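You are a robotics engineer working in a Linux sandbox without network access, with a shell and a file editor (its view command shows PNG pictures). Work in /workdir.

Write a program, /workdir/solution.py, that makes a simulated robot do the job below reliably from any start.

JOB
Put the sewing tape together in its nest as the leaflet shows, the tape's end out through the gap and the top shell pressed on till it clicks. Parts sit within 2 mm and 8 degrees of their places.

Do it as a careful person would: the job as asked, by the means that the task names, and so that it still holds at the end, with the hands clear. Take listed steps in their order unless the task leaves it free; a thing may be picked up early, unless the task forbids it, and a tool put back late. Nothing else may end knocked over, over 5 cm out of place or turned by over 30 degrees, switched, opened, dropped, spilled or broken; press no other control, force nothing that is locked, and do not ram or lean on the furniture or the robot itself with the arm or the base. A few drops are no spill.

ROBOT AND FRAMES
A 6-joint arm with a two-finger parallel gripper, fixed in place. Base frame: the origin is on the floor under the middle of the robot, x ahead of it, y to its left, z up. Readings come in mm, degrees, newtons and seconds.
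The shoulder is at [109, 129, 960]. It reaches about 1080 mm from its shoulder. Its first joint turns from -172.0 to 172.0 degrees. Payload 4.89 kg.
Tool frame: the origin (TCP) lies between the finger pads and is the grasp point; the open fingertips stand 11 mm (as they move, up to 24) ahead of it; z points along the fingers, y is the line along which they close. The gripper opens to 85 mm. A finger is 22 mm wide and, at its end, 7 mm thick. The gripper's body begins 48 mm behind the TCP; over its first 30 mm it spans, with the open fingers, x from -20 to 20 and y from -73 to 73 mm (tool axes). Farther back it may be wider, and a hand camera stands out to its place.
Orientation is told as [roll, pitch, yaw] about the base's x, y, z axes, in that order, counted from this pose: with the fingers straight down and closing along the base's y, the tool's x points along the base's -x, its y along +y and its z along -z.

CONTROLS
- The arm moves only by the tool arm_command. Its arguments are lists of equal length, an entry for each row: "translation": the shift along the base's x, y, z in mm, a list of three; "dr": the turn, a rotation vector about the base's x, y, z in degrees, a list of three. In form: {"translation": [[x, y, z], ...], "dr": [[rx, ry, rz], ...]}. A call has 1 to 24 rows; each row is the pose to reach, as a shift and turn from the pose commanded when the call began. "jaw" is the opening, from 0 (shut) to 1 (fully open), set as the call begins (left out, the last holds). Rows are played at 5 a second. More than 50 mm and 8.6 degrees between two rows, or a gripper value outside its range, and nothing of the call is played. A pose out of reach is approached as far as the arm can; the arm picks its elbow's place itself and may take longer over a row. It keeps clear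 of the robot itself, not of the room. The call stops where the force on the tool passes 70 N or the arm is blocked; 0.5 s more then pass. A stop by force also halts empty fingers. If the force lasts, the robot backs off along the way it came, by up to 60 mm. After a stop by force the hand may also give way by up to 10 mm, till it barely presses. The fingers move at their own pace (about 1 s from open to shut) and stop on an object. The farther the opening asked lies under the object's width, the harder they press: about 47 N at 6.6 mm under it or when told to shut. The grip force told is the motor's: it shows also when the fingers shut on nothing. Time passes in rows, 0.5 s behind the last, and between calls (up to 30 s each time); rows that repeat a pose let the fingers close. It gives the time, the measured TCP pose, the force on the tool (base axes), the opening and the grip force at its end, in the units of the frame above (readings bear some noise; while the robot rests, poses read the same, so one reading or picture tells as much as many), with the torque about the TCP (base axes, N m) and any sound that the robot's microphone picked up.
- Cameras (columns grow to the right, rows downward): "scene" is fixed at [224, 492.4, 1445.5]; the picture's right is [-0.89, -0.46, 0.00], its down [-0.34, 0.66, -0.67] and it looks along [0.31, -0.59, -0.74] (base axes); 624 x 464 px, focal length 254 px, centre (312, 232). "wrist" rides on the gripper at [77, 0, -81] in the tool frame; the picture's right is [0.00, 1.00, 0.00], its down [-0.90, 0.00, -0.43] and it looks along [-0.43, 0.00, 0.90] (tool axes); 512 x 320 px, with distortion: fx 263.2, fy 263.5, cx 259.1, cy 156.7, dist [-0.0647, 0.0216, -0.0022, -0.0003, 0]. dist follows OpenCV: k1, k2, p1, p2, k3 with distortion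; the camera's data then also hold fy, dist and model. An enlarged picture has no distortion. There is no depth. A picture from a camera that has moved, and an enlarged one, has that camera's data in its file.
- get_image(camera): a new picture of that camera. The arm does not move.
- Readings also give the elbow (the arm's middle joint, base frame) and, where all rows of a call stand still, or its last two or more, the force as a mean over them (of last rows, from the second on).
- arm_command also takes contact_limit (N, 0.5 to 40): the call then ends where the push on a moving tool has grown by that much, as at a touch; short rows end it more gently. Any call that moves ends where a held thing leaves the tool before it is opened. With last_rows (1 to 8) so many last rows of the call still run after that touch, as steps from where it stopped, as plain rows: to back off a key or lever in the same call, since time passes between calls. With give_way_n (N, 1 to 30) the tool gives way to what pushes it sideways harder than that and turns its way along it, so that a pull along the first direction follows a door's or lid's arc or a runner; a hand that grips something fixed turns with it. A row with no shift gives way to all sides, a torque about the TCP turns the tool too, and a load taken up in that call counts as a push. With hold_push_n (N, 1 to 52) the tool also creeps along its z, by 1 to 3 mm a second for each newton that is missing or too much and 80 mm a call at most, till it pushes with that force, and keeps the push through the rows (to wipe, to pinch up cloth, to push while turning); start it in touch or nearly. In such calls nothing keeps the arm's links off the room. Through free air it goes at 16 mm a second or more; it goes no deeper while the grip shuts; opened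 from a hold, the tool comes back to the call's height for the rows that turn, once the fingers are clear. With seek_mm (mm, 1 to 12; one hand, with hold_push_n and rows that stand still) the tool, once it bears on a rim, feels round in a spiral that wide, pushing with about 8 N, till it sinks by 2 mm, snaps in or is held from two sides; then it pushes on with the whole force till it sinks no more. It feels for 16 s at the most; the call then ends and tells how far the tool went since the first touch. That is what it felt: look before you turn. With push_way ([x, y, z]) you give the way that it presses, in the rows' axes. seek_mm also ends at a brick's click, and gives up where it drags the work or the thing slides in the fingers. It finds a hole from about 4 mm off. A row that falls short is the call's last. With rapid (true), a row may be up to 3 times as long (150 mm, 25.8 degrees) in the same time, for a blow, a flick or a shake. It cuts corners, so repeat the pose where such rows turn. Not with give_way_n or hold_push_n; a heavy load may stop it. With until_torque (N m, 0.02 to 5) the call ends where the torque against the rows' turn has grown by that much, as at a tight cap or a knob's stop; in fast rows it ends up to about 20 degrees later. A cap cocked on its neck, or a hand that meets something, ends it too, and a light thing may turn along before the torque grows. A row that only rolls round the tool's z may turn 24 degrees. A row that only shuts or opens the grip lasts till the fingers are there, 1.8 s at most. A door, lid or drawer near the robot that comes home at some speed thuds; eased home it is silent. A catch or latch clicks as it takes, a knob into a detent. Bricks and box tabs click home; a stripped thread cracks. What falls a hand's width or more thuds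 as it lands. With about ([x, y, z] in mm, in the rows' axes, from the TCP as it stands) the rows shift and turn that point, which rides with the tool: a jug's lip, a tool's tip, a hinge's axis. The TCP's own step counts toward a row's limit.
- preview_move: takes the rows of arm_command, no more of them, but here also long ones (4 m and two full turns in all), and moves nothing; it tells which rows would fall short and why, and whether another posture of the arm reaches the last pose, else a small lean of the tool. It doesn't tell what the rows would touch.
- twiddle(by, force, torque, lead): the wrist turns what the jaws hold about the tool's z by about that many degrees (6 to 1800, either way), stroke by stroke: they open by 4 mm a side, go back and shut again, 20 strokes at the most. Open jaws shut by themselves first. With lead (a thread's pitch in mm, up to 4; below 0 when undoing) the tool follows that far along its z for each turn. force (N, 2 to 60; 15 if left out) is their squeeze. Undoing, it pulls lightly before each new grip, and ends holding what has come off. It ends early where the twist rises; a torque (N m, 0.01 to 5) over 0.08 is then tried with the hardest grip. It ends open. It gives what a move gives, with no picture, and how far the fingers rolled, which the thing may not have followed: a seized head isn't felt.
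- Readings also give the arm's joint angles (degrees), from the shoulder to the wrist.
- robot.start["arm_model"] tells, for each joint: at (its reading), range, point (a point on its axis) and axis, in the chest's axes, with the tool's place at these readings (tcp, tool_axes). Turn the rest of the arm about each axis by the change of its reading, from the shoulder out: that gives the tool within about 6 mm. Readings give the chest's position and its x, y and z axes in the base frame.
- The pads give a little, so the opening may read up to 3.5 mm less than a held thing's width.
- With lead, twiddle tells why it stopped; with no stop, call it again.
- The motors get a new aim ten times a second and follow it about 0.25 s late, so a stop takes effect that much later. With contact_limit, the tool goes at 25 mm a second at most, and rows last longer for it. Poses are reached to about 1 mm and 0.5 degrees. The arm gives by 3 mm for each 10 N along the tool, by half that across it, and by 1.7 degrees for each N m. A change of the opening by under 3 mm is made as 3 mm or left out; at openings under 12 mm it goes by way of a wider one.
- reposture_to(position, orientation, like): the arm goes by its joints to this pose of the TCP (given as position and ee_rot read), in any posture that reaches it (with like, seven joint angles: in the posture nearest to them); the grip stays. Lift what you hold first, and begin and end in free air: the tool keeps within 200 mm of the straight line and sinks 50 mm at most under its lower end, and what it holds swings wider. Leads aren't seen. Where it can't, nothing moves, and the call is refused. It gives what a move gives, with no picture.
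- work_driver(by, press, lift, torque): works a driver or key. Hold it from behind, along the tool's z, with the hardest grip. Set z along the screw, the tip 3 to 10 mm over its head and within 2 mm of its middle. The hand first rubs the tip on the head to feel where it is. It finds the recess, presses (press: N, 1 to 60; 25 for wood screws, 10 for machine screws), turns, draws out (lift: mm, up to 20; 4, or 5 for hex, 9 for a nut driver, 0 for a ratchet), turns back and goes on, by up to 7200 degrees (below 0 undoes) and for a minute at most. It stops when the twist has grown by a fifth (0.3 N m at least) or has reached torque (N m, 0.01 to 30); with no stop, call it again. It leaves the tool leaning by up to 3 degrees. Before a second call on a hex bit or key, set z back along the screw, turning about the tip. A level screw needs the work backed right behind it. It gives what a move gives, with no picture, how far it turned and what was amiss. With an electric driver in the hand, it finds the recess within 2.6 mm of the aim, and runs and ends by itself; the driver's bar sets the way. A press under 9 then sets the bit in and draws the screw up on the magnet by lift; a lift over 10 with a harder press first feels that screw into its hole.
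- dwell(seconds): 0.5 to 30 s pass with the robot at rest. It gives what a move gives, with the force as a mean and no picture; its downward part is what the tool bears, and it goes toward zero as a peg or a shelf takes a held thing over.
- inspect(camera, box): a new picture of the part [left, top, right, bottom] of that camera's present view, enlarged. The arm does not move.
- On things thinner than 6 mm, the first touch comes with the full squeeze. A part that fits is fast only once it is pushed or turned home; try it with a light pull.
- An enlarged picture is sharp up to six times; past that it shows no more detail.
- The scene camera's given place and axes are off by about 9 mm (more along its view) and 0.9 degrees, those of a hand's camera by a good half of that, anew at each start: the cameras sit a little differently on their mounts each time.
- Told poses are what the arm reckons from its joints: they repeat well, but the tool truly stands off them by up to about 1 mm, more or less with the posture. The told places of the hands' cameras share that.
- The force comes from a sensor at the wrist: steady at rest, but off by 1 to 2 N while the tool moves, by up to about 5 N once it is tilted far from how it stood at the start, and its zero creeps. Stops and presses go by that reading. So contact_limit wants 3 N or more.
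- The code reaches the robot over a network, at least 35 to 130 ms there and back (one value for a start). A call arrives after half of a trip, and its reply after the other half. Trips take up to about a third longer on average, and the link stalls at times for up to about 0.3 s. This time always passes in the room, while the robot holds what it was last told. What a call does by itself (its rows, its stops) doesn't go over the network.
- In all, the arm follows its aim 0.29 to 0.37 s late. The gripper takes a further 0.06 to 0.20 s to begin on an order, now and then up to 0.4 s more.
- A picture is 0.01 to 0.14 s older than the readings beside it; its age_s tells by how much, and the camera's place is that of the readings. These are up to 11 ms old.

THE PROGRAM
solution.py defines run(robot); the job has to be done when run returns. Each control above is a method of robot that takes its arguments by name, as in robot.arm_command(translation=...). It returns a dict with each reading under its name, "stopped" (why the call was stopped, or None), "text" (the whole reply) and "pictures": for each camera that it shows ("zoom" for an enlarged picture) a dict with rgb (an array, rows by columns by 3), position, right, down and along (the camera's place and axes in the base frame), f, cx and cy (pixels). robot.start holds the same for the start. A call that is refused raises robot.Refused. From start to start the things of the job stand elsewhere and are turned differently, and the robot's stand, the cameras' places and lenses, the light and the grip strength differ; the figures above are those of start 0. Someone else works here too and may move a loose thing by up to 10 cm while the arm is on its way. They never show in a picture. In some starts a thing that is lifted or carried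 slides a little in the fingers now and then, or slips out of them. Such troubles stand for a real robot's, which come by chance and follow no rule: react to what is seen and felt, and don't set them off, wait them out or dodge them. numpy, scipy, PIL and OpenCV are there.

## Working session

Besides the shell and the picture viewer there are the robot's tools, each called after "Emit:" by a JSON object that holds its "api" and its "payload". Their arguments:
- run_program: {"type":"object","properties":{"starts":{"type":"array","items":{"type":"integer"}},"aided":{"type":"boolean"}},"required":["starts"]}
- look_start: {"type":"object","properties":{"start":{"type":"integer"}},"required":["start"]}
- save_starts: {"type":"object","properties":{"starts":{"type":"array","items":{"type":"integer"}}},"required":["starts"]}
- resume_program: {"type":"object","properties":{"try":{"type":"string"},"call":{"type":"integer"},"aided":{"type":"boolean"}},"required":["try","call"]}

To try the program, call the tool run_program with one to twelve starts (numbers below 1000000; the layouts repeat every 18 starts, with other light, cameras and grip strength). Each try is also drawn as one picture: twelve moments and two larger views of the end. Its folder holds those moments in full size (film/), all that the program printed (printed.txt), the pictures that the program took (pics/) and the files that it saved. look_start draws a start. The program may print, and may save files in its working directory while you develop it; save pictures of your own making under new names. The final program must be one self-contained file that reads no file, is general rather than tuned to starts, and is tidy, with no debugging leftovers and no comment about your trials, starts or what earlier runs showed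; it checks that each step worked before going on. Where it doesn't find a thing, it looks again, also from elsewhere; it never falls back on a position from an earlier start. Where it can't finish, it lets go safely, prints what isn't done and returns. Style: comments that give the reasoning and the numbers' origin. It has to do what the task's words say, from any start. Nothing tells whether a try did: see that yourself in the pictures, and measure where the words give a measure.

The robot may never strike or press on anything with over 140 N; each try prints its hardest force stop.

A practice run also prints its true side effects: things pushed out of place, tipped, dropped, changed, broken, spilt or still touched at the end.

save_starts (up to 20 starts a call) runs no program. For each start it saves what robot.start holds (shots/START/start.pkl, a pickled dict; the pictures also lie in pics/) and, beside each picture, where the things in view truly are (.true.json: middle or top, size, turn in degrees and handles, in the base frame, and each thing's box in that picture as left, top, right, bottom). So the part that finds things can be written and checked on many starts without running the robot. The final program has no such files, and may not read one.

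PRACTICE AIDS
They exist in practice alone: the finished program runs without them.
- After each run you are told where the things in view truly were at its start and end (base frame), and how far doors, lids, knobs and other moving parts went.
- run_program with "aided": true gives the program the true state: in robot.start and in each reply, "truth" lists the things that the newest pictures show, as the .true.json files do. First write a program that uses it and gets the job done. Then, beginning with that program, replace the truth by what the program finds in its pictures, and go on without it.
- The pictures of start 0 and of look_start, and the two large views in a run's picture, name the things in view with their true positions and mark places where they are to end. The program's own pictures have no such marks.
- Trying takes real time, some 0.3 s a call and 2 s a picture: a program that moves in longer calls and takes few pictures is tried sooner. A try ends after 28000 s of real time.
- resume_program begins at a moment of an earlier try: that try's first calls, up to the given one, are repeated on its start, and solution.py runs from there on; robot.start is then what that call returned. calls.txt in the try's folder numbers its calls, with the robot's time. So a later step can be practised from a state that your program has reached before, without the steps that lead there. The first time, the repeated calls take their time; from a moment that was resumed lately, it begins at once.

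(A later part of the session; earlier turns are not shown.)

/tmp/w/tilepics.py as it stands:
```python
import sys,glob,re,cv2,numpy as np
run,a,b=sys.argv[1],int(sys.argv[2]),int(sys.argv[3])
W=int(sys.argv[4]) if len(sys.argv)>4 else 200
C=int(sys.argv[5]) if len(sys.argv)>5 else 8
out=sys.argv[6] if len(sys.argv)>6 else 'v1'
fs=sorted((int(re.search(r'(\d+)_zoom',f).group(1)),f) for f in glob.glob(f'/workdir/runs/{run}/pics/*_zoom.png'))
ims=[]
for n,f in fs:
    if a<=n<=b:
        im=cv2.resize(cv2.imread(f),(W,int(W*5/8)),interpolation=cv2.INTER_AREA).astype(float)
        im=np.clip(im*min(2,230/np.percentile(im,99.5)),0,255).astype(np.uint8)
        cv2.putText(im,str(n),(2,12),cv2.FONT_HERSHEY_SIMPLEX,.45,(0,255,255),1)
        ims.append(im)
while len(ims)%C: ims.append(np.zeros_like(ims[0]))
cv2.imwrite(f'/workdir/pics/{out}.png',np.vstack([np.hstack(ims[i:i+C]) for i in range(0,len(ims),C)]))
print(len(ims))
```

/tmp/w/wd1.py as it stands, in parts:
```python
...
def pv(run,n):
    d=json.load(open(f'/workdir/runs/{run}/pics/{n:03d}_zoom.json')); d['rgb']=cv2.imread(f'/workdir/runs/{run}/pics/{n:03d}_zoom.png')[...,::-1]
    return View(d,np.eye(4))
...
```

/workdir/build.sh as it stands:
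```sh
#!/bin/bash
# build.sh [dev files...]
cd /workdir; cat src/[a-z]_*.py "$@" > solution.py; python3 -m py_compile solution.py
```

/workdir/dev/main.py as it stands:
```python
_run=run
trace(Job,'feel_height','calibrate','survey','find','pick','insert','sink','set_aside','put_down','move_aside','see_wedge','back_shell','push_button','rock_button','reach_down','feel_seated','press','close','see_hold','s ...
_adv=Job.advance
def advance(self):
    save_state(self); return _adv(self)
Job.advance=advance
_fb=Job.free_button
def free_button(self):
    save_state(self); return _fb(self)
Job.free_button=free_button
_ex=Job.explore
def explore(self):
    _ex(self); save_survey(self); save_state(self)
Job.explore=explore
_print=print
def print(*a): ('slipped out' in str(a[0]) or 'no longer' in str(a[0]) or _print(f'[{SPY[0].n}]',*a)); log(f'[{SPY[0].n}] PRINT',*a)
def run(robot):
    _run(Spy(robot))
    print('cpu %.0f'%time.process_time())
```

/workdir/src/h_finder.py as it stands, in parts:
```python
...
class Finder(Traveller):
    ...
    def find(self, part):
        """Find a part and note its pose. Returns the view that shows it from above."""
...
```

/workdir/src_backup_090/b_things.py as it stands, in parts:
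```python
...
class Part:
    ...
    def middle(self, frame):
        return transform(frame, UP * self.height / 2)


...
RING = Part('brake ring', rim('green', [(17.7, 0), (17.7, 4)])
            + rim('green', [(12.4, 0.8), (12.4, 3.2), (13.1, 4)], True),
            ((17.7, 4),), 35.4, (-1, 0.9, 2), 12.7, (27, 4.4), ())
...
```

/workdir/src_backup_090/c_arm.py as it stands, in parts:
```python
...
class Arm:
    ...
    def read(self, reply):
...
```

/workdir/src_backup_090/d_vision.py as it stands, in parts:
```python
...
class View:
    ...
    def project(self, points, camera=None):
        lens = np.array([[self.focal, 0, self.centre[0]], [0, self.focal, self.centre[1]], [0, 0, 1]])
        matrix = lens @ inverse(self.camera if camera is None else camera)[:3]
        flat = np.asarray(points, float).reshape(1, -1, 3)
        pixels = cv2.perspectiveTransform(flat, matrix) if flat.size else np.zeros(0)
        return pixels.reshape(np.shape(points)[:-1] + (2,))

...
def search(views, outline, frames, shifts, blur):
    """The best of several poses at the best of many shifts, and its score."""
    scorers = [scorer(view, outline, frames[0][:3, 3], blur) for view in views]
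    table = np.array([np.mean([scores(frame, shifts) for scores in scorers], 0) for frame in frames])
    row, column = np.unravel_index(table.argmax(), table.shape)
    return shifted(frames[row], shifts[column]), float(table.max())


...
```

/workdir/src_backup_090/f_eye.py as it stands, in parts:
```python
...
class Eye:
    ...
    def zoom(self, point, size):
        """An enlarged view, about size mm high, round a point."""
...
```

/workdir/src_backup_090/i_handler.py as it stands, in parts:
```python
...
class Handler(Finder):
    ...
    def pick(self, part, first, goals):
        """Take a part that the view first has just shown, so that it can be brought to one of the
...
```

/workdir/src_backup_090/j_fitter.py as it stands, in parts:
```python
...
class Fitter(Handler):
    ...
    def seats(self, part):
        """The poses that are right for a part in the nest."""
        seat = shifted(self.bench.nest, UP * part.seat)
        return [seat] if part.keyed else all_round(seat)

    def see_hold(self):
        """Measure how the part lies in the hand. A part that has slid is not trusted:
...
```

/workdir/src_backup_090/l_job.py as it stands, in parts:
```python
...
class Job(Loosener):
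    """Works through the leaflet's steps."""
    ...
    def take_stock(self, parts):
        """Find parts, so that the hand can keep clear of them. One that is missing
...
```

Emit:
{"api": "run_program", "payload": {"starts": [176,177,178,179,180,181,182,183,184,185,186,187]}}

```text
start 176: the program ran to its end; ended at 615 s after 368 calls; force stops 0; side effects: none; picture: runs/094_start176/film.png
truly, at the start (base frame, mm): lower tape shell middle [701.0, 27.0, 740.0], turned 111.0 degrees; spring drum middle [569.0, 122.0, 734.0], turned -97.0 degrees; tape spool middle [587.0, 259.0, 737.0], turned -9.0 degrees; rewind button middle [568.0, 6.0, 735.0], turned 97.0 degrees; top tape shell middle [669.0, 274.0, 738.0], turned 23.0 degrees
truly, at the end (base frame, mm): lower tape shell middle [710.0, 173.0, 752.0], turned -1.0 degrees; tape spool middle [710.0, 162.0, 751.0], turned 3.0 degrees; rewind button middle [710.0, 170.0, 765.0], turned -155.0 degrees; top tape shell middle [710.0, 170.0, 757.0], turned -1.0 degrees; small parts board middle [900.0, 152.0, 741.0], turned 11.0 degrees; sewing tape leaflet middle [684.0, 431.0, 863.0], turned -1.0 degrees; press ram middle [1127.0, 227.0, 797.0], turned 0.0 degrees; eyelet die middle [1127.0, 165.0, 754.0], turned 0.0 degrees
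the spool slipped out of the fingers; trying again
the spool slipped out of the fingers; trying again
The sewing tape is put together and its top shell is pressed home.

start 177: the program ran to its end; ended at 551 s after 301 calls; force stops 0; side effects: none; picture: runs/094_start177/film.png
truly, at the start (base frame, mm): lower tape shell middle [666.0, 141.0, 740.0], turned 127.0 degrees; tape spool middle [555.0, 168.0, 737.0], turned 122.0 degrees; top tape shell middle [439.0, 274.0, 738.0], turned 3.0 degrees; door lever middle [139.0, 772.0, 1021.0], turned to -0.0 degrees (shut 0.0, open 40.0); sewing tape leaflet middle [751.0, 512.0, 863.0], turned -5.0 degrees
truly, at the end (base frame, mm): lower tape shell middle [660.0, 273.0, 752.0], turned 0.0 degrees; tape spool middle [660.0, 262.0, 751.0], turned 0.0 degrees; rewind button middle [660.0, 269.0, 765.0], turned 125.0 degrees; top tape shell middle [660.0, 269.0, 757.0], turned 0.0 degrees; small parts board middle [829.0, 256.0, 741.0], turned 9.0 degrees; sewing tape leaflet middle [751.0, 512.0, 863.0], turned -5.0 degrees; press ram middle [1077.0, 327.0, 797.0], turned 0.0 degrees
truly, parts that move: door lever turns from 0 (shut) to 40 (open) degrees: -0 at the start, -0 to -0 on the way, -0 at the end
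The sewing tape is put together and its top shell is pressed home.

start 178: the program ran to its end; ended at 616 s after 377 calls; force stops 0; side effects: none; picture: runs/094_start178/film.png
truly, at the start (base frame, mm): lower tape shell middle [595.0, 102.0, 740.0], turned -142.0 degrees; spring drum middle [703.0, 361.0, 734.0], turned -151.0 degrees; tape spool middle [493.0, 263.0, 737.0], turned 160.0 degrees; brake ring middle [894.0, 265.0, 751.0], turned -4.0 degrees; button spring middle [751.0, 363.0, 733.0], turned -82.0 degrees; rewind button middle [791.0, 360.0, 735.0], turned 169.0 degrees; top tape shell middle [686.0, 140.0, 738.0], turned -8.0 degrees; small parts board middle [867.0, 239.0, 741.0], turned -4.0 degrees
truly, at the end (base frame, mm): lower tape shell middle [710.0, 274.0, 752.0], turned 0.0 degrees; tape spool middle [711.0, 262.0, 751.0], turned 0.0 degrees; rewind button middle [711.0, 270.0, 765.0], turned -146.0 degrees; top tape shell middle [710.0, 270.0, 757.0], turned 0.0 degrees; small parts board middle [867.0, 239.0, 741.0], turned -4.0 degrees; sewing tape leaflet middle [688.0, 538.0, 863.0], turned 8.0 degrees; press ram middle [1127.0, 327.0, 797.0], turned 0.0 degrees
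The sewing tape is put together and its top shell is pressed home.

start 179: the program ran to its end; ended at 583 s after 355 calls; force stops 0; side effects: none; picture: runs/094_start179/film.png
truly, at the start (base frame, mm): lower tape shell middle [646.0, 11.0, 740.0], turned -172.0 degrees; spring drum middle [964.0, 15.0, 734.0], turned 130.0 degrees; tape spool middle [792.0, 10.0, 737.0], turned 156.0 degrees; brake ring middle [918.0, 157.0, 751.0], turned -15.0 degrees; rewind button middle [921.0, 251.0, 735.0], turned 108.0 degrees; top tape shell middle [576.0, 180.0, 738.0], turned -138.0 degrees; sewing tape leaflet middle [661.0, 408.0, 863.0], turned 9.0 degrees
truly, at the end (base frame, mm): lower tape shell middle [711.0, 124.0, 752.0], turned 0.0 degrees; tape spool middle [711.0, 112.0, 751.0], turned -1.0 degrees; rewind button middle [711.0, 120.0, 765.0], turned 123.0 degrees; top tape shell middle [711.0, 120.0, 757.0], turned -1.0 degrees; small parts board middle [887.0, 137.0, 741.0], turned -15.0 degrees; sewing tape leaflet middle [661.0, 408.0, 863.0], turned 9.0 degrees; press ram middle [1127.0, 177.0, 797.0], turned 0.0 degrees
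the spring drum is no longer where it was; trying again
the rewind button has slid in the fingers; trying again
The sewing tape is put together and its top shell is pressed home.

start 180: the program ran to its end; ended at 567 s after 329 calls; force stops 0; side effects: none; picture: runs/094_start180/film.png
truly, at the start (base frame, mm): lower tape shell middle [594.0, 137.0, 740.0], turned 180.0 degrees; spring drum middle [545.0, 367.0, 734.0], turned 76.0 degrees; tape spool middle [491.0, 222.0, 737.0], turned -20.0 degrees; brake ring middle [853.0, 294.0, 751.0], turned -5.0 degrees; rewind button middle [726.0, 97.0, 735.0], turned 55.0 degrees; top tape shell middle [488.0, 117.0, 738.0], turned 122.0 degrees; small parts board middle [826.0, 268.0, 741.0], turned -5.0 degrees
truly, at the end (base frame, mm): lower tape shell middle [661.0, 273.0, 752.0], turned 0.0 degrees; tape spool middle [660.0, 262.0, 751.0], turned 1.0 degrees; rewind button middle [661.0, 270.0, 765.0], turned 119.0 degrees; top tape shell middle [661.0, 270.0, 757.0], turned 4.0 degrees; small parts board middle [826.0, 268.0, 741.0], turned -5.0 degrees; sewing tape leaflet middle [601.0, 536.0, 863.0], turned -4.0 degrees; press ram middle [1077.0, 327.0, 797.0], turned 0.0 degrees; eyelet die middle [1077.0, 265.0, 754.0], turned 0.0 degrees
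the lower shell slipped out of the fingers; trying again
the top shell slipped out of the fingers; trying again
The sewing tape is put together and its top shell is pressed home.

start 181: the program ran to its end; ended at 560 s after 311 calls; force stops 0; side effects: none; picture: runs/094_start181/film.png
truly, at the start (base frame, mm): lower tape shell middle [660.0, 48.0, 740.0], turned -105.0 degrees; spring drum middle [610.0, 148.0, 734.0], turned 63.0 degrees; tape spool middle [525.0, 179.0, 737.0], turned -96.0 degrees; brake ring middle [897.0, 128.0, 751.0], turned 34.0 degrees; button spring middle [642.0, 231.0, 733.0], turned -96.0 degrees; rewind button middle [515.0, 108.0, 735.0], turned 54.0 degrees; top tape shell middle [611.0, 285.0, 738.0], turned -80.0 degrees
truly, at the end (base frame, mm): lower tape shell middle [710.0, 173.0, 752.0], turned 0.0 degrees; tape spool middle [711.0, 162.0, 751.0], turned 2.0 degrees; rewind button middle [711.0, 170.0, 765.0], turned 52.0 degrees; top tape shell middle [710.0, 170.0, 757.0], turned 0.0 degrees; small parts board middle [892.0, 91.0, 741.0], turned 34.0 degrees; sewing tape leaflet middle [767.0, 440.0, 863.0], turned 1.0 degrees; press ram middle [1127.0, 227.0, 797.0], turned 0.0 degrees; eyelet die middle [1127.0, 165.0, 754.0], turned 0.0 degrees
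The sewing tape is put together and its top shell is pressed home.

start 182: the program ran to its end; ended at 637 s after 369 calls; force stops 0; side effects: none; picture: runs/094_start182/film.png
truly, at the start (base frame, mm): lower tape shell middle [758.0, 9.0, 740.0], turned 180.0 degrees; spring drum middle [767.0, 257.0, 734.0], turned 31.0 degrees; tape spool middle [598.0, 229.0, 737.0], turned -109.0 degrees; brake ring middle [906.0, 253.0, 751.0], turned 11.0 degrees; top tape shell middle [590.0, 86.0, 738.0], turned 176.0 degrees
truly, at the end (base frame, mm): lower tape shell middle [761.0, 174.0, 752.0], turned 0.0 degrees; tape spool middle [760.0, 163.0, 751.0], turned 2.0 degrees; rewind button middle [760.0, 170.0, 765.0], turned 90.0 degrees; top tape shell middle [761.0, 170.0, 757.0], turned 2.0 degrees; small parts board middle [887.0, 221.0, 741.0], turned 11.0 degrees; sewing tape leaflet middle [808.0, 437.0, 863.0], turned -9.0 degrees; press ram middle [1177.0, 227.0, 797.0], turned 0.0 degrees; eyelet die middle [1177.0, 165.0, 754.0], turned 0.0 degrees
the fingers did not close on the rewind button; trying again
the top shell slipped out of the fingers; trying again
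The sewing tape is put together and its top shell is pressed home.

start 183: the program ran to its end; ended at 627 s after 354 calls; force stops 0; side effects: none; picture: runs/094_start183/film.png
truly, at the start (base frame, mm): lower tape shell middle [469.0, 361.0, 740.0], turned -141.0 degrees; spring drum middle [650.0, 370.0, 734.0], turned 165.0 degrees; tape spool middle [508.0, 187.0, 737.0], turned 16.0 degrees; brake ring middle [836.0, 272.0, 751.0], turned -14.0 degrees; button spring middle [549.0, 355.0, 733.0], turned -61.0 degrees; rewind button middle [675.0, 344.0, 735.0], turned 53.0 degrees; top tape shell middle [649.0, 148.0, 738.0], turned 135.0 degrees; small parts board middle [805.0, 251.0, 741.0], turned -14.0 degrees
truly, at the end (base frame, mm): lower tape shell middle [661.0, 274.0, 752.0], turned 0.0 degrees; tape spool middle [660.0, 262.0, 751.0], turned 1.0 degrees; rewind button middle [661.0, 270.0, 765.0], turned -132.0 degrees; top tape shell middle [661.0, 270.0, 757.0], turned 1.0 degrees; small parts board middle [805.0, 251.0, 741.0], turned -14.0 degrees; sewing tape leaflet middle [606.0, 533.0, 863.0], turned -4.0 degrees; press ram middle [1077.0, 327.0, 797.0], turned 0.0 degrees
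The sewing tape is put together and its top shell is pressed home.

start 184: the program ran to its end; ended at 633 s after 381 calls; force stops 0; side effects: none; picture: runs/094_start184/film.png
truly, at the start (base frame, mm): lower tape shell middle [862.0, 87.0, 740.0], turned 132.0 degrees; spring drum middle [635.0, 157.0, 734.0], turned 165.0 degrees; tape spool middle [622.0, 271.0, 737.0], turned 116.0 degrees; brake ring middle [1067.0, 232.0, 751.0], turned 21.0 degrees; rewind button middle [735.0, 49.0, 735.0], turned 177.0 degrees; top tape shell middle [726.0, 315.0, 738.0], turned -68.0 degrees
truly, at the end (base frame, mm): lower tape shell middle [861.0, 224.0, 752.0], turned 0.0 degrees; tape spool middle [861.0, 212.0, 751.0], turned 0.0 degrees; rewind button middle [861.0, 220.0, 765.0], turned 117.0 degrees; top tape shell middle [861.0, 220.0, 757.0], turned -1.0 degrees; small parts board middle [1054.0, 197.0, 741.0], turned 21.0 degrees; sewing tape leaflet middle [841.0, 502.0, 863.0], turned -10.0 degrees; press ram middle [1277.0, 277.0, 797.0], turned 0.0 degrees
the spring drum is no longer where it was; trying again
the brake ring slipped out of the fingers; trying again
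The sewing tape is put together and its top shell is pressed home.

start 185: the program ran to its end; ended at 532 s after 299 calls; force stops 0; side effects: none; picture: runs/094_start185/film.png
truly, at the start (base frame, mm): lower tape shell middle [574.0, 227.0, 740.0], turned 167.0 degrees; spring drum middle [465.0, 251.0, 734.0], turned -37.0 degrees; tape spool middle [694.0, 166.0, 737.0], turned 67.0 degrees; brake ring middle [882.0, 323.0, 751.0], turned 0.0 degrees; rewind button middle [771.0, 222.0, 735.0], turned -108.0 degrees; top tape shell middle [477.0, 414.0, 738.0], turned -143.0 degrees
truly, at the end (base frame, mm): lower tape shell middle [660.0, 324.0, 752.0], turned 0.0 degrees; tape spool middle [660.0, 313.0, 751.0], turned -1.0 degrees; rewind button middle [661.0, 320.0, 765.0], turned -19.0 degrees; top tape shell middle [660.0, 320.0, 757.0], turned 0.0 degrees; small parts board middle [857.0, 294.0, 741.0], turned 0.0 degrees; sewing tape leaflet middle [658.0, 584.0, 863.0], turned 3.0 degrees; press ram middle [1077.0, 377.0, 797.0], turned 0.0 degrees; eyelet die middle [1077.0, 315.0, 754.0], turned 0.0 degrees
The sewing tape is put together and its top shell is pressed home.

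start 186: the program ran to its end; ended at 990 s after 711 calls; force stops 0; side effects: none; picture: runs/094_start186/film.png
truly, at the start (base frame, mm): lower tape shell middle [573.0, 120.0, 740.0], turned 97.0 degrees; spring drum middle [593.0, 321.0, 734.0], turned 99.0 degrees; tape spool middle [574.0, 256.0, 737.0], turned 116.0 degrees; brake ring middle [974.0, 332.0, 751.0], turned -12.0 degrees; rewind button middle [869.0, 171.0, 735.0], turned 26.0 degrees; top tape shell middle [762.0, 182.0, 738.0], turned -102.0 degrees; sewing tape leaflet middle [730.0, 535.0, 863.0], turned -10.0 degrees
truly, at the end (base frame, mm): lower tape shell middle [761.0, 274.0, 752.0], turned 1.0 degrees; tape spool middle [761.0, 262.0, 751.0], turned 2.0 degrees; rewind button middle [761.0, 270.0, 765.0], turned -43.0 degrees; top tape shell middle [761.0, 270.0, 757.0], turned 2.0 degrees; small parts board middle [944.0, 309.0, 741.0], turned -12.0 degrees; sewing tape leaflet middle [730.0, 535.0, 863.0], turned -10.0 degrees; press ram middle [1177.0, 327.0, 797.0], turned 0.0 degrees
the brake ring slipped out of the fingers; trying again
The sewing tape is put together and its top shell is pressed home.

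start 187: the program ran to its end; ended at 667 s after 376 calls; force stops 0; side effects: none; picture: runs/094_start187/film.png
truly, at the start (base frame, mm): lower tape shell middle [757.0, 64.0, 740.0], turned 128.0 degrees; spring drum middle [939.0, 290.0, 734.0], turned 62.0 degrees; tape spool middle [660.0, 116.0, 737.0], turned -41.0 degrees; brake ring middle [992.0, 186.0, 751.0], turned 27.0 degrees; rewind button middle [843.0, 111.0, 747.0], turned -83.0 degrees; top tape shell middle [851.0, 78.0, 738.0], turned -46.0 degrees
truly, at the end (base frame, mm): lower tape shell middle [810.0, 223.0, 752.0], turned 0.0 degrees; tape spool middle [810.0, 212.0, 751.0], turned 0.0 degrees; rewind button middle [810.0, 219.0, 765.0], turned -165.0 degrees; top tape shell middle [810.0, 220.0, 757.0], turned -2.0 degrees; small parts board middle [982.0, 150.0, 741.0], turned 27.0 degrees; sewing tape leaflet middle [773.0, 469.0, 863.0], turned 6.0 degrees; press ram middle [1227.0, 277.0, 797.0], turned 0.0 degrees
The sewing tape is put together and its top shell is pressed home.
```

```bash
python3 /tmp/w/tilepics.py 094_start186 195 720 160 10 v1
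```

```text
180
```

View /workdir/pics/v1.png

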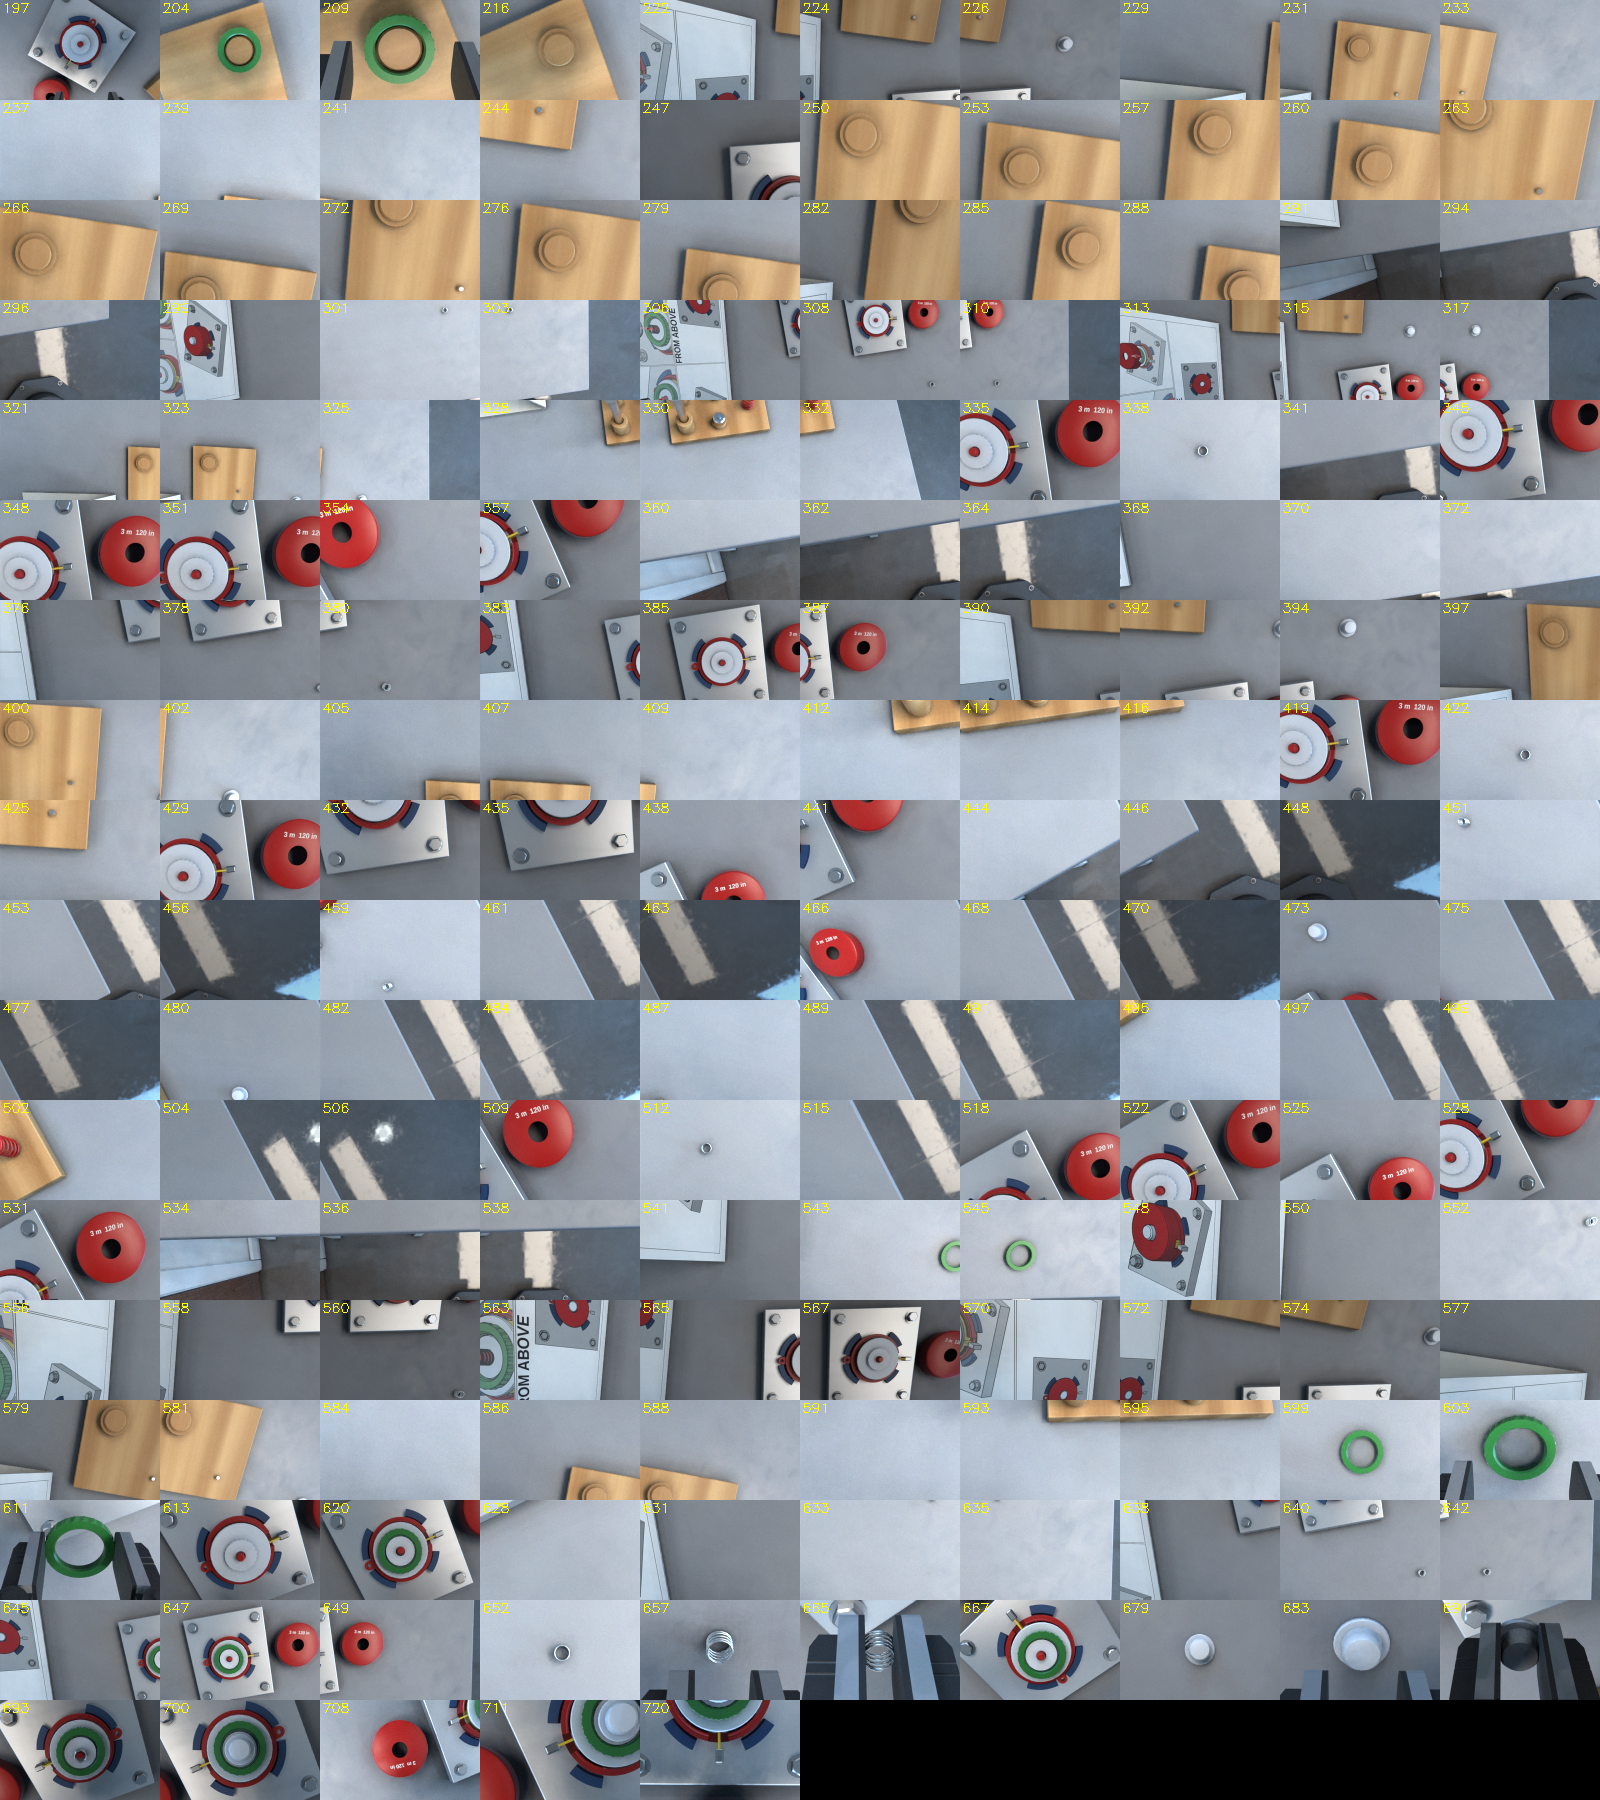

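```bash
cd /workdir && cat > /tmp/w/r1.py <<'EOF'
exec(open('/tmp/w/wd1.py').read().split("if __name__")[0])
run='094_start186'
v=pv(run,599); ray=v.camera[:3,:3]@np.r_[(np.array([256,160])-v.centre)/v.focal,1]; p=v.camera[:3,3]+ray*(733-v.camera[2,3])/ray[2]; print('ring',p)
import re
for f in sorted(glob.glob(f'/workdir/runs/{run}/pics/*_zoom.json')):
    n=int(re.search(r'(\d+)_zoom',f).group(1))
    if 210<n<600:
        u=pv(run,n).project(p[None])[0]
        if 0<u[0]<512 and 0<u[1]<320: print(n,u)
for r,n in ((run,209),('092_start168',211)): print(pv(r,n).camera)
EOF
python3 /tmp/w/r1.py
cat > dev/t_ring_only.py <<'EOF'


# ======== development: only pick the ring ========
def assemble(self):
    self.explore()
    self.take_stock([RING])
    first=self.find(RING)
    try:
        print('pick',self.pick(RING,first,self.seats(RING)),'lean %.0f'%np.degrees(np.arcsin(self.arm.aim[2,0])),'gap',self.arm.gap)
        self.eye.zoom(RING.middle(self.arm.tool@self.hold),60); self.see_hold()
    except Trouble as e:
        print('TROUBLE',e,'lean %.0f'%np.degrees(np.arcsin(self.arm.aim[2,0])))
        self.arm.robot.get_image(camera='wrist')
    self.held=None
Job.assemble=assemble
EOF
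sed -i "s/^def print(\*a): ('slipped out' in str(a\[0\]) or /def print(*a): ('The sewing' in str(a[0]) or 'slipped out' in str(a[0]) or /" dev/hook.py
./build.sh dev/hook.py dev/t_ring_only.py dev/main.py; grep -l "ring" runs/0[7-9]*/printed.txt | while read f; do echo $f $(grep "brake ring" $f | head -2); done | awk 'NF>1'
```

```text
ring [503.46 276.12 733.  ]
294 [215.11  21.05]
301 [253.88 260.95]
370 [227.52 184.8 ]
543 [496.36 172.94]
545 [191.85 170.37]
599 [256. 160.]
[[   0.82   -0.57   -0.07 1000.  ]
 [  -0.57   -0.81   -0.11  368.7 ]
 [   0.      0.13   -0.99  902.5 ]
 [   0.      0.      0.      1.  ]]
[[   0.82   -0.57   -0.07 1000.3 ]
 [  -0.57   -0.81   -0.11  368.5 ]
 [   0.      0.13   -0.99  902.9 ]
 [   0.      0.      0.      1.  ]]
runs/082_start125/printed.txt [2358] Stopped: fitting the parts did not work. Not fitted: lower shell, spring drum, spool, brake ring, button spring, rewind button, top shell.
runs/086_start140/printed.txt [2892] Stopped: fitting the parts did not work. Not fitted: spool, brake ring, button spring, rewind button, top shell.
runs/086_start151/printed.txt [332] the brake ring does not go in; trying again
runs/092_start168/printed.txt the fingers did not close on the brake ring; trying again
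runs/092_start175/printed.txt the brake ring does not show in its place any more; trying again
runs/094_start184/printed.txt the brake ring slipped out of the fingers; trying again
runs/094_start186/printed.txt the brake ring slipped out of the fingers; trying again
```

Emit:
{"api": "run_program", "payload": {"starts": [186,168,150,132,184,166], "aided": true}}

```text
start 186: the program ran to its end; ended at 122 s after 81 calls; force stops 0; side effects: tp brake is still touched; picture: runs/095_start186/film.png
truly, at the start (base frame, mm): lower tape shell middle [573.0, 120.0, 740.0], turned 97.0 degrees; spring drum middle [593.0, 321.0, 734.0], turned 99.0 degrees; tape spool middle [574.0, 256.0, 737.0], turned 116.0 degrees; brake ring middle [974.0, 332.0, 751.0], turned -12.0 degrees; rewind button middle [869.0, 171.0, 735.0], turned 26.0 degrees; top tape shell middle [762.0, 182.0, 738.0], turned -102.0 degrees; sewing tape leaflet middle [730.0, 535.0, 863.0], turned -10.0 degrees
truly, at the end (base frame, mm): lower tape shell middle [573.0, 120.0, 740.0], turned 97.0 degrees; tape spool middle [574.0, 256.0, 737.0], turned 116.0 degrees; brake ring middle [972.0, 331.0, 892.0], turned -12.0 degrees; rewind button middle [869.0, 171.0, 735.0], turned 26.0 degrees; top tape shell middle [762.0, 182.0, 738.0], turned -102.0 degrees; small parts board middle [944.0, 309.0, 741.0], turned -12.0 degrees; press ram middle [1177.0, 327.0, 797.0], turned 0.0 degrees; eyelet die middle [1177.0, 265.0, 754.0], turned 0.0 degrees; clamp knob middle [1233.0, 326.0, 763.0], turned 0.0 degrees; tooling rack middle [1205.0, 265.0, 752.0], turned 0.0 degrees; stop screw middle [1233.0, 264.0, 759.0], turned 0.0 degrees; return spring middle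 [1205.0, 205.0, 755.0], turned 0.0 degrees; sewing tape leaflet middle [730.0, 535.0, 863.0], turned -10.0 degrees; die shoe middle [1310.0, 176.0, 735.0], turned 0.0 degrees
[76] pick True lean 18 gap 35.2
[80] The sewing tape is put together and its top shell is pressed home.
[81] cpu 19

start 168: the program ran to its end; ended at 122 s after 82 calls; force stops 0; side effects: tp brake is still touched; picture: runs/095_start168/film.png
truly, at the start (base frame, mm): lower tape shell middle [573.0, 120.0, 740.0], turned 97.0 degrees; spring drum middle [593.0, 321.0, 734.0], turned 99.0 degrees; tape spool middle [574.0, 256.0, 737.0], turned 116.0 degrees; brake ring middle [974.0, 332.0, 751.0], turned -12.0 degrees; button spring middle [675.0, 255.0, 733.0], turned 166.0 degrees; rewind button middle [869.0, 171.0, 735.0], turned 26.0 degrees; top tape shell middle [762.0, 182.0, 738.0], turned -102.0 degrees
truly, at the end (base frame, mm): lower tape shell middle [573.0, 120.0, 740.0], turned 97.0 degrees; tape spool middle [574.0, 256.0, 737.0], turned 116.0 degrees; brake ring middle [973.0, 330.0, 892.0], turned -12.0 degrees; rewind button middle [869.0, 171.0, 735.0], turned 26.0 degrees; top tape shell middle [762.0, 182.0, 738.0], turned -102.0 degrees; small parts board middle [944.0, 309.0, 741.0], turned -12.0 degrees; press ram middle [1177.0, 327.0, 797.0], turned 0.0 degrees; eyelet die middle [1177.0, 265.0, 754.0], turned 0.0 degrees; clamp knob middle [1233.0, 326.0, 763.0], turned 0.0 degrees; tooling rack middle [1205.0, 265.0, 752.0], turned 0.0 degrees; stop screw middle [1233.0, 264.0, 759.0], turned 0.0 degrees; return spring middle [1205.0, 205.0, 755.0], turned 0.0 degrees; sewing tape leaflet middle [730.0, 535.0, 863.0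], turned -10.0 degrees; die shoe middle [1310.0, 176.0, 735.0], turned 0.0 degrees
[77] pick True lean 18 gap 35.2
[81] The sewing tape is put together and its top shell is pressed home.
[82] cpu 19

start 150: the program ran to its end; ended at 120 s after 81 calls; force stops 0; side effects: tp brake is still touched; picture: runs/095_start150/film.png
truly, at the start (base frame, mm): lower tape shell middle [573.0, 120.0, 740.0], turned 97.0 degrees; spring drum middle [593.0, 321.0, 734.0], turned 99.0 degrees; tape spool middle [574.0, 256.0, 737.0], turned 116.0 degrees; brake ring middle [974.0, 332.0, 751.0], turned -12.0 degrees; button spring middle [675.0, 255.0, 733.0], turned 166.0 degrees; rewind button middle [869.0, 171.0, 735.0], turned 26.0 degrees; top tape shell middle [762.0, 182.0, 738.0], turned -102.0 degrees
truly, at the end (base frame, mm): lower tape shell middle [573.0, 120.0, 740.0], turned 97.0 degrees; spring drum middle [593.0, 321.0, 734.0], turned 99.0 degrees; tape spool middle [574.0, 256.0, 737.0], turned 116.0 degrees; brake ring middle [973.0, 331.0, 892.0], turned -12.0 degrees; rewind button middle [869.0, 171.0, 735.0], turned 26.0 degrees; top tape shell middle [762.0, 182.0, 738.0], turned -102.0 degrees; small parts board middle [944.0, 309.0, 741.0], turned -12.0 degrees; press ram middle [1177.0, 327.0, 797.0], turned 0.0 degrees; eyelet die middle [1177.0, 265.0, 754.0], turned 0.0 degrees; clamp knob middle [1233.0, 326.0, 763.0], turned 0.0 degrees; tooling rack middle [1205.0, 265.0, 752.0], turned 0.0 degrees; stop screw middle [1233.0, 264.0, 759.0], turned 0.0 degrees; return spring middle [1205.0, 205.0, 755.0], turned 0.0 degrees; sewing tape leaflet middle [730.0, 535.0, 863.0], turned -10.0 degrees; die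 shoe middle [1310.0, 176.0, 735.0], turned 0.0 degrees
[76] pick True lean 18 gap 35.3
[80] The sewing tape is put together and its top shell is pressed home.
[81] cpu 19

start 132: the program ran to its end; ended at 112 s after 81 calls; force stops 0; side effects: tp brake is still touched; picture: runs/095_start132/film.png
truly, at the start (base frame, mm): lower tape shell middle [573.0, 120.0, 740.0], turned 97.0 degrees; spring drum middle [593.0, 322.0, 734.0], turned 99.0 degrees; tape spool middle [574.0, 256.0, 737.0], turned 116.0 degrees; brake ring middle [974.0, 332.0, 751.0], turned -12.0 degrees; rewind button middle [869.0, 172.0, 735.0], turned 26.0 degrees; top tape shell middle [762.0, 183.0, 738.0], turned -102.0 degrees; door lever middle [239.0, 772.0, 1021.0], turned to -0.0 degrees (shut 0.0, open 40.0); door middle [-50.0, 772.0, 999.0], turned to 0.0 degrees (shut 0.0, open 100.0)
truly, at the end (base frame, mm): lower tape shell middle [573.0, 120.0, 740.0], turned 97.0 degrees; spring drum middle [593.0, 322.0, 734.0], turned 99.0 degrees; tape spool middle [574.0, 256.0, 737.0], turned 116.0 degrees; brake ring middle [973.0, 331.0, 892.0], turned -12.0 degrees; rewind button middle [869.0, 172.0, 735.0], turned 26.0 degrees; top tape shell middle [762.0, 183.0, 738.0], turned -102.0 degrees; small parts board middle [944.0, 310.0, 741.0], turned -12.0 degrees; press ram middle [1177.0, 327.0, 797.0], turned 0.0 degrees; eyelet die middle [1177.0, 265.0, 754.0], turned 0.0 degrees; clamp knob middle [1233.0, 327.0, 763.0], turned 0.0 degrees; tooling rack middle [1205.0, 265.0, 752.0], turned 0.0 degrees; stop screw middle [1233.0, 265.0, 759.0], turned 0.0 degrees; return spring middle [1205.0, 205.0, 755.0], turned 0.0 degrees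; sewing tape leaflet middle [730.0, 535.0, 863.0], turned -10.0 degrees
truly, parts that move: door lever turns from 0 (shut) to 40 (open) degrees: -0 at the start, -0 to -0 on the way, -0 at the end; door turns from 0 (shut) to 100 (open) degrees: 0 at the start, 0 to 0 on the way, 0 at the end
[76] pick True lean 18 gap 35.2
[80] The sewing tape is put together and its top shell is pressed home.
[81] cpu 19

start 184: the program ran to its end; ended at 145 s after 88 calls; force stops 0; side effects: tp brake is still touched; picture: runs/095_start184/film.png
truly, at the start (base frame, mm): lower tape shell middle [862.0, 87.0, 740.0], turned 132.0 degrees; spring drum middle [635.0, 157.0, 734.0], turned 165.0 degrees; tape spool middle [622.0, 271.0, 737.0], turned 116.0 degrees; brake ring middle [1067.0, 232.0, 751.0], turned 21.0 degrees; rewind button middle [735.0, 49.0, 735.0], turned 177.0 degrees; top tape shell middle [726.0, 315.0, 738.0], turned -68.0 degrees
truly, at the end (base frame, mm): lower tape shell middle [862.0, 87.0, 740.0], turned 132.0 degrees; spring drum middle [635.0, 157.0, 734.0], turned 165.0 degrees; tape spool middle [622.0, 271.0, 737.0], turned 116.0 degrees; brake ring middle [1068.0, 233.0, 893.0], turned 21.0 degrees; button spring middle [933.0, 309.0, 733.0], turned -47.0 degrees; top tape shell middle [726.0, 315.0, 738.0], turned -68.0 degrees; small parts board middle [1054.0, 197.0, 741.0], turned 21.0 degrees; press ram middle [1277.0, 277.0, 797.0], turned 0.0 degrees; eyelet die middle [1277.0, 215.0, 754.0], turned 0.0 degrees; return spring middle [1305.0, 155.0, 755.0], turned 0.0 degrees; tooling rack middle [1305.0, 215.0, 752.0], turned 0.0 degrees; stop screw middle [1333.0, 215.0, 759.0], turned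 0.0 degrees; clamp knob middle [1333.0, 277.0, 763.0], turned 0.0 degrees; sewing tape leaflet middle [841.0, 502.0, 863.0], turned -10.0 degrees; die shoe middle [1410.0, 127.0, 735.0], turned 0.0 degrees
[83] pick True lean 38 gap 35.9
[87] The sewing tape is put together and its top shell is pressed home.
[88] cpu 21

start 166: the program ran to its end; ended at 127 s after 86 calls; force stops 0; side effects: tp brake is still touched; picture: runs/095_start166/film.png
truly, at the start (base frame, mm): lower tape shell middle [862.0, 87.0, 740.0], turned 132.0 degrees; spring drum middle [635.0, 157.0, 734.0], turned 165.0 degrees; tape spool middle [622.0, 271.0, 737.0], turned 116.0 degrees; brake ring middle [1067.0, 232.0, 751.0], turned 21.0 degrees; rewind button middle [735.0, 49.0, 735.0], turned 177.0 degrees; top tape shell middle [726.0, 315.0, 738.0], turned -68.0 degrees
truly, at the end (base frame, mm): lower tape shell middle [862.0, 87.0, 740.0], turned 132.0 degrees; spring drum middle [635.0, 157.0, 734.0], turned 165.0 degrees; tape spool middle [622.0, 271.0, 737.0], turned 116.0 degrees; brake ring middle [1067.0, 232.0, 892.0], turned 21.0 degrees; rewind button middle [735.0, 49.0, 735.0], turned 177.0 degrees; top tape shell middle [726.0, 315.0, 738.0], turned -68.0 degrees; small parts board middle [1054.0, 197.0, 741.0], turned 21.0 degrees; press ram middle [1277.0, 277.0, 797.0], turned 0.0 degrees; eyelet die middle [1277.0, 215.0, 754.0], turned 0.0 degrees; return spring middle [1305.0, 155.0, 755.0], turned 0.0 degrees; tooling rack middle [1305.0, 215.0, 752.0], turned 0.0 degrees; stop screw middle [1333.0, 215.0, 759.0], turned 0.0 degrees; clamp knob middle [1333.0, 277.0, 763.0], turned 0.0 degrees; sewing tape leaflet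 middle [841.0, 502.0, 863.0], turned -10.0 degrees; die shoe middle [1410.0, 127.0, 735.0], turned 0.0 degrees
[81] pick True lean 38 gap 35.2
[85] The sewing tape is put together and its top shell is pressed home.
[86] cpu 22
```

```bash
cd /workdir && for s in 186 168 184; do echo == $s; awk '/> pick/{f=1} f' runs/095_start$s/log.txt | cut -c1-230 | head -22; done; sed -n 196,216p runs/094_start186/calls.txt | tr '\n' ';'
```

```text
== 186
[68] > pick brake ring
      69 t=106.6 rows=6 {'jaw': 0.487} -> [948.8, 272.7, 803.8] [0.2, 11.5, -119.9] F=[0.6, 0.3, 0.5] gap=42.0 g=0.0  
      70 t=108.3 rows=5  -> [972.9, 330.0, 800.4] [-0.1, 18.3, -125.4] F=[0.5, -0.2, 0.3] gap=42.0 g=0.1  
[70] > confirm brake ring
[72] #9 confirm brake ring [974.47 331.34 749.63] yaw -0.0 slant 0.0 match 0.21 ('| true', [974.0, 332.0, 751.0], [749.0, 753.0], -12.0, 0)
[72] #10 confirm brake ring [974.28 331.76 749.23] yaw -0.0 slant 0.3 match 0.57 ('| true', [974.0, 332.0, 751.0], [749.0, 753.0], -12.0, 0)
      73 t=111.0 rows=2  -> [973.2, 329.7, 782.1] [-0.1, 18.2, -125.4] F=[-0.1, 0.1, 0.5] gap=42.0 g=0.0  
[73] > reach_down brake ring
      74 t=113.0 rows=6 {'contact_limit': 3.5} -> [973.2, 329.7, 773.5] [-0.1, 18.3, -125.4] F=[0.4, 0.0, 1.3] gap=42.0 g=0.1  
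[74] < reach_down -0.0
      75 t=114.9 rows=4 {'jaw': 0.369} -> [973.2, 329.6, 773.4] [-0.1, 18.3, -124.8] F=[0.2, 0.1, 1.0] gap=35.2 g=16.3  
      76 t=116.8 rows=6 {'contact_limit': 15} -> [973.3, 329.8, 789.0] [0.0, 18.3, -124.8] F=[0.2, -0.4, 0.0] gap=35.2 g=16.9  
[76] < pick True
[76] PRINT pick True lean 18 gap 35.2
[78] > see_hold
[80] #11 see_hold brake ring [974.38 331.82 764.88] yaw 0.6 slant 0.6 match 0.81 ('| true', [974.0, 331.0, 767.0], [765.0, 769.0], -12.0, 0)
[80] #12 see_hold brake ring [974.35 331.77 764.78] yaw 0.6 slant 0.7 match 0.81 ('| true', [974.0, 331.0, 767.0], [765.0, 769.0], -12.0, 0)
[80] PRINT The sewing tape is put together and its top shell is pressed home.
      81 t=121.5 rows=6  -> [971.3, 329.4, 914.6] [0.1, 18.2, -124.9] F=[0.0, 0.1, 0.5] gap=35.2 g=15.8  
[81] PRINT cpu 19
== 168
[69] > pick brake ring
      70 t=107.1 rows=6 {'jaw': 0.487} -> [950.8, 277.7, 813.3] [0.2, 11.4, -120.6] F=[0.2, 0.5, -0.7] gap=42.0 g=0.1  
      71 t=108.9 rows=5  -> [973.9, 329.6, 800.2] [0.1, 18.0, -125.1] F=[0.0, 0.0, -0.6] gap=42.0 g=0.0  
[71] > confirm brake ring
[73] #9 confirm brake ring [975.2  330.88 749.83] yaw -0.0 slant 0.0 match 0.26 ('| true', [974.0, 332.0, 751.0], [749.0, 753.0], -12.0, 0)
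[73] #10 confirm brake ring [974.68 331.08 749.19] yaw 0.0 slant 0.4 match 0.52 ('| true', [974.0, 332.0, 751.0], [749.0, 753.0], -12.0, 0)
      74 t=111.5 rows=2  -> [973.9, 329.4, 782.3] [0.1, 18.0, -125.1] F=[0.2, 0.7, -0.4] gap=41.7 g=0.0  
[74] > reach_down brake ring
      75 t=113.5 rows=6 {'contact_limit': 3.5} -> [973.9, 329.4, 773.9] [0.1, 18.0, -125.1] F=[0.4, 0.3, 0.8] gap=41.7 g=0.0  
[75] < reach_down -0.0
      76 t=115.6 rows=4 {'jaw': 0.369} -> [974.0, 329.4, 774.0] [0.1, 18.0, -125.1] F=[0.4, 0.2, 1.0] gap=35.2 g=17.3  
      77 t=117.6 rows=6 {'contact_limit': 15} -> [974.0, 329.3, 788.7] [0.1, 18.0, -125.1] F=[0.7, 0.2, -0.3] gap=35.2 g=16.9  
[77] < pick True
[77] PRINT pick True lean 18 gap 35.2
[79] > see_hold
[81] #11 see_hold brake ring [975.49 330.96 764.27] yaw -0.0 slant 0.8 match 0.77 ('| true', [975.0, 331.0, 766.0], [763.0, 768.0], -12.0, 0)
[81] #12 see_hold brake ring [975.44 330.92 764.06] yaw -0.0 slant 0.9 match 0.74 ('| true', [975.0, 331.0, 766.0], [763.0, 768.0], -12.0, 0)
[81] PRINT The sewing tape is put together and its top shell is pressed home.
      82 t=122.2 rows=6  -> [972.2, 328.2, 914.8] [0.2, 18.1, -125.1] F=[0.6, 0.6, -0.4] gap=35.2 g=17.3  
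[82] PRINT cpu 19
== 184
[74] > pick brake ring
      75 t=123.1 rows=6 {'jaw': 0.487} -> [1037.4, 233.8, 798.7] [0.0, -23.9, -0.9] F=[-0.8, -0.8, 0.1] gap=41.2 g=0.1  
      76 t=128.6 rows=24  -> [739.8, 233.2, 799.6] [0.0, 21.5, -99.7] F=[0.3, -0.2, -0.2] gap=41.2 g=0.1  
      77 t=132.7 rows=17  -> [1062.1, 226.6, 800.6] [-0.1, 37.9, -135.0] F=[-0.1, -0.4, 0.1] gap=41.2 g=0.1  
[77] > confirm brake ring
[79] #13 confirm brake ring [1067.44  232.27  749.73] yaw 0.0 slant 0.0 match 0.43 ('| true', [1067.0, 232.0, 751.0], [749.0, 753.0], 21.0, 0)
[79] #14 confirm brake ring [1067.43  232.4   750.29] yaw 0.0 slant 0.7 match 0.90 ('| true', [1067.0, 232.0, 751.0], [749.0, 753.0], 21.0, 0)
      80 t=135.2 rows=2  -> [1062.0, 226.6, 782.4] [-0.1, 37.9, -135.0] F=[-0.1, -0.4, 0.2] gap=41.2 g=0.0  
[80] > reach_down brake ring
      81 t=137.1 rows=6 {'contact_limit': 3.5} -> [1062.3, 226.9, 774.1] [-0.1, 37.9, -134.9] F=[0.0, -0.7, 0.4] gap=41.2 g=0.0  
[81] < reach_down 0.0
      82 t=139.0 rows=4 {'jaw': 0.369} -> [1062.3, 226.8, 774.1] [-0.1, 37.9, -134.9] F=[-0.2, -0.6, 0.6] gap=35.9 g=22.1  
      83 t=140.8 rows=6 {'contact_limit': 15} -> [1062.5, 226.5, 788.3] [-0.1, 37.9, -134.9] F=[0.0, -0.9, 0.2] gap=35.9 g=21.4  
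[83] < pick True
[83] PRINT pick True lean 38 gap 35.9
[85] > see_hold
[87] #15 see_hold brake ring [1067.83  232.09  764.39] yaw 0.0 slant 0.4 match 0.92 ('| true', [1068.0, 232.0, 766.0], [764.0, 768.0], 21.0, 0)
[87] #16 see_hold brake ring [1067.84  232.13  764.76] yaw -0.0 slant 4.1 match 0.95 ('| true', [1068.0, 232.0, 766.0], [764.0, 768.0], 21.0, 0)
[87] PRINT The sewing tape is put together and its top shell is pressed home.
      88 t=145.1 rows=6  -> [1062.6, 227.4, 915.5] [-0.1, 37.9, -135.0] F=[-0.1, -0.7, 0.0] gap=35.9 g=21.2  
[88] PRINT cpu 21
196 354.2 s dwell;197 354.4 s inspect;198 355.5 s dwell;199 355.7 s inspect;200 356.8 s dwell;201 357.0 s inspect;202 358.8 s arm_command;203 359.9 s dwell;204 360.0 s inspect;205 361.2 s dwell;206 361.4 s inspect;207 362.5 s dwell;208 362.6 s inspect;209 365.6 s arm_command;210 366.7 s dwell;211 366.8 s inspect;212 369.1 s arm_command;213 370.3 s dwell;214 370.4 s inspect;215 373.1 s arm_command;216 374.2 s dwell;
```

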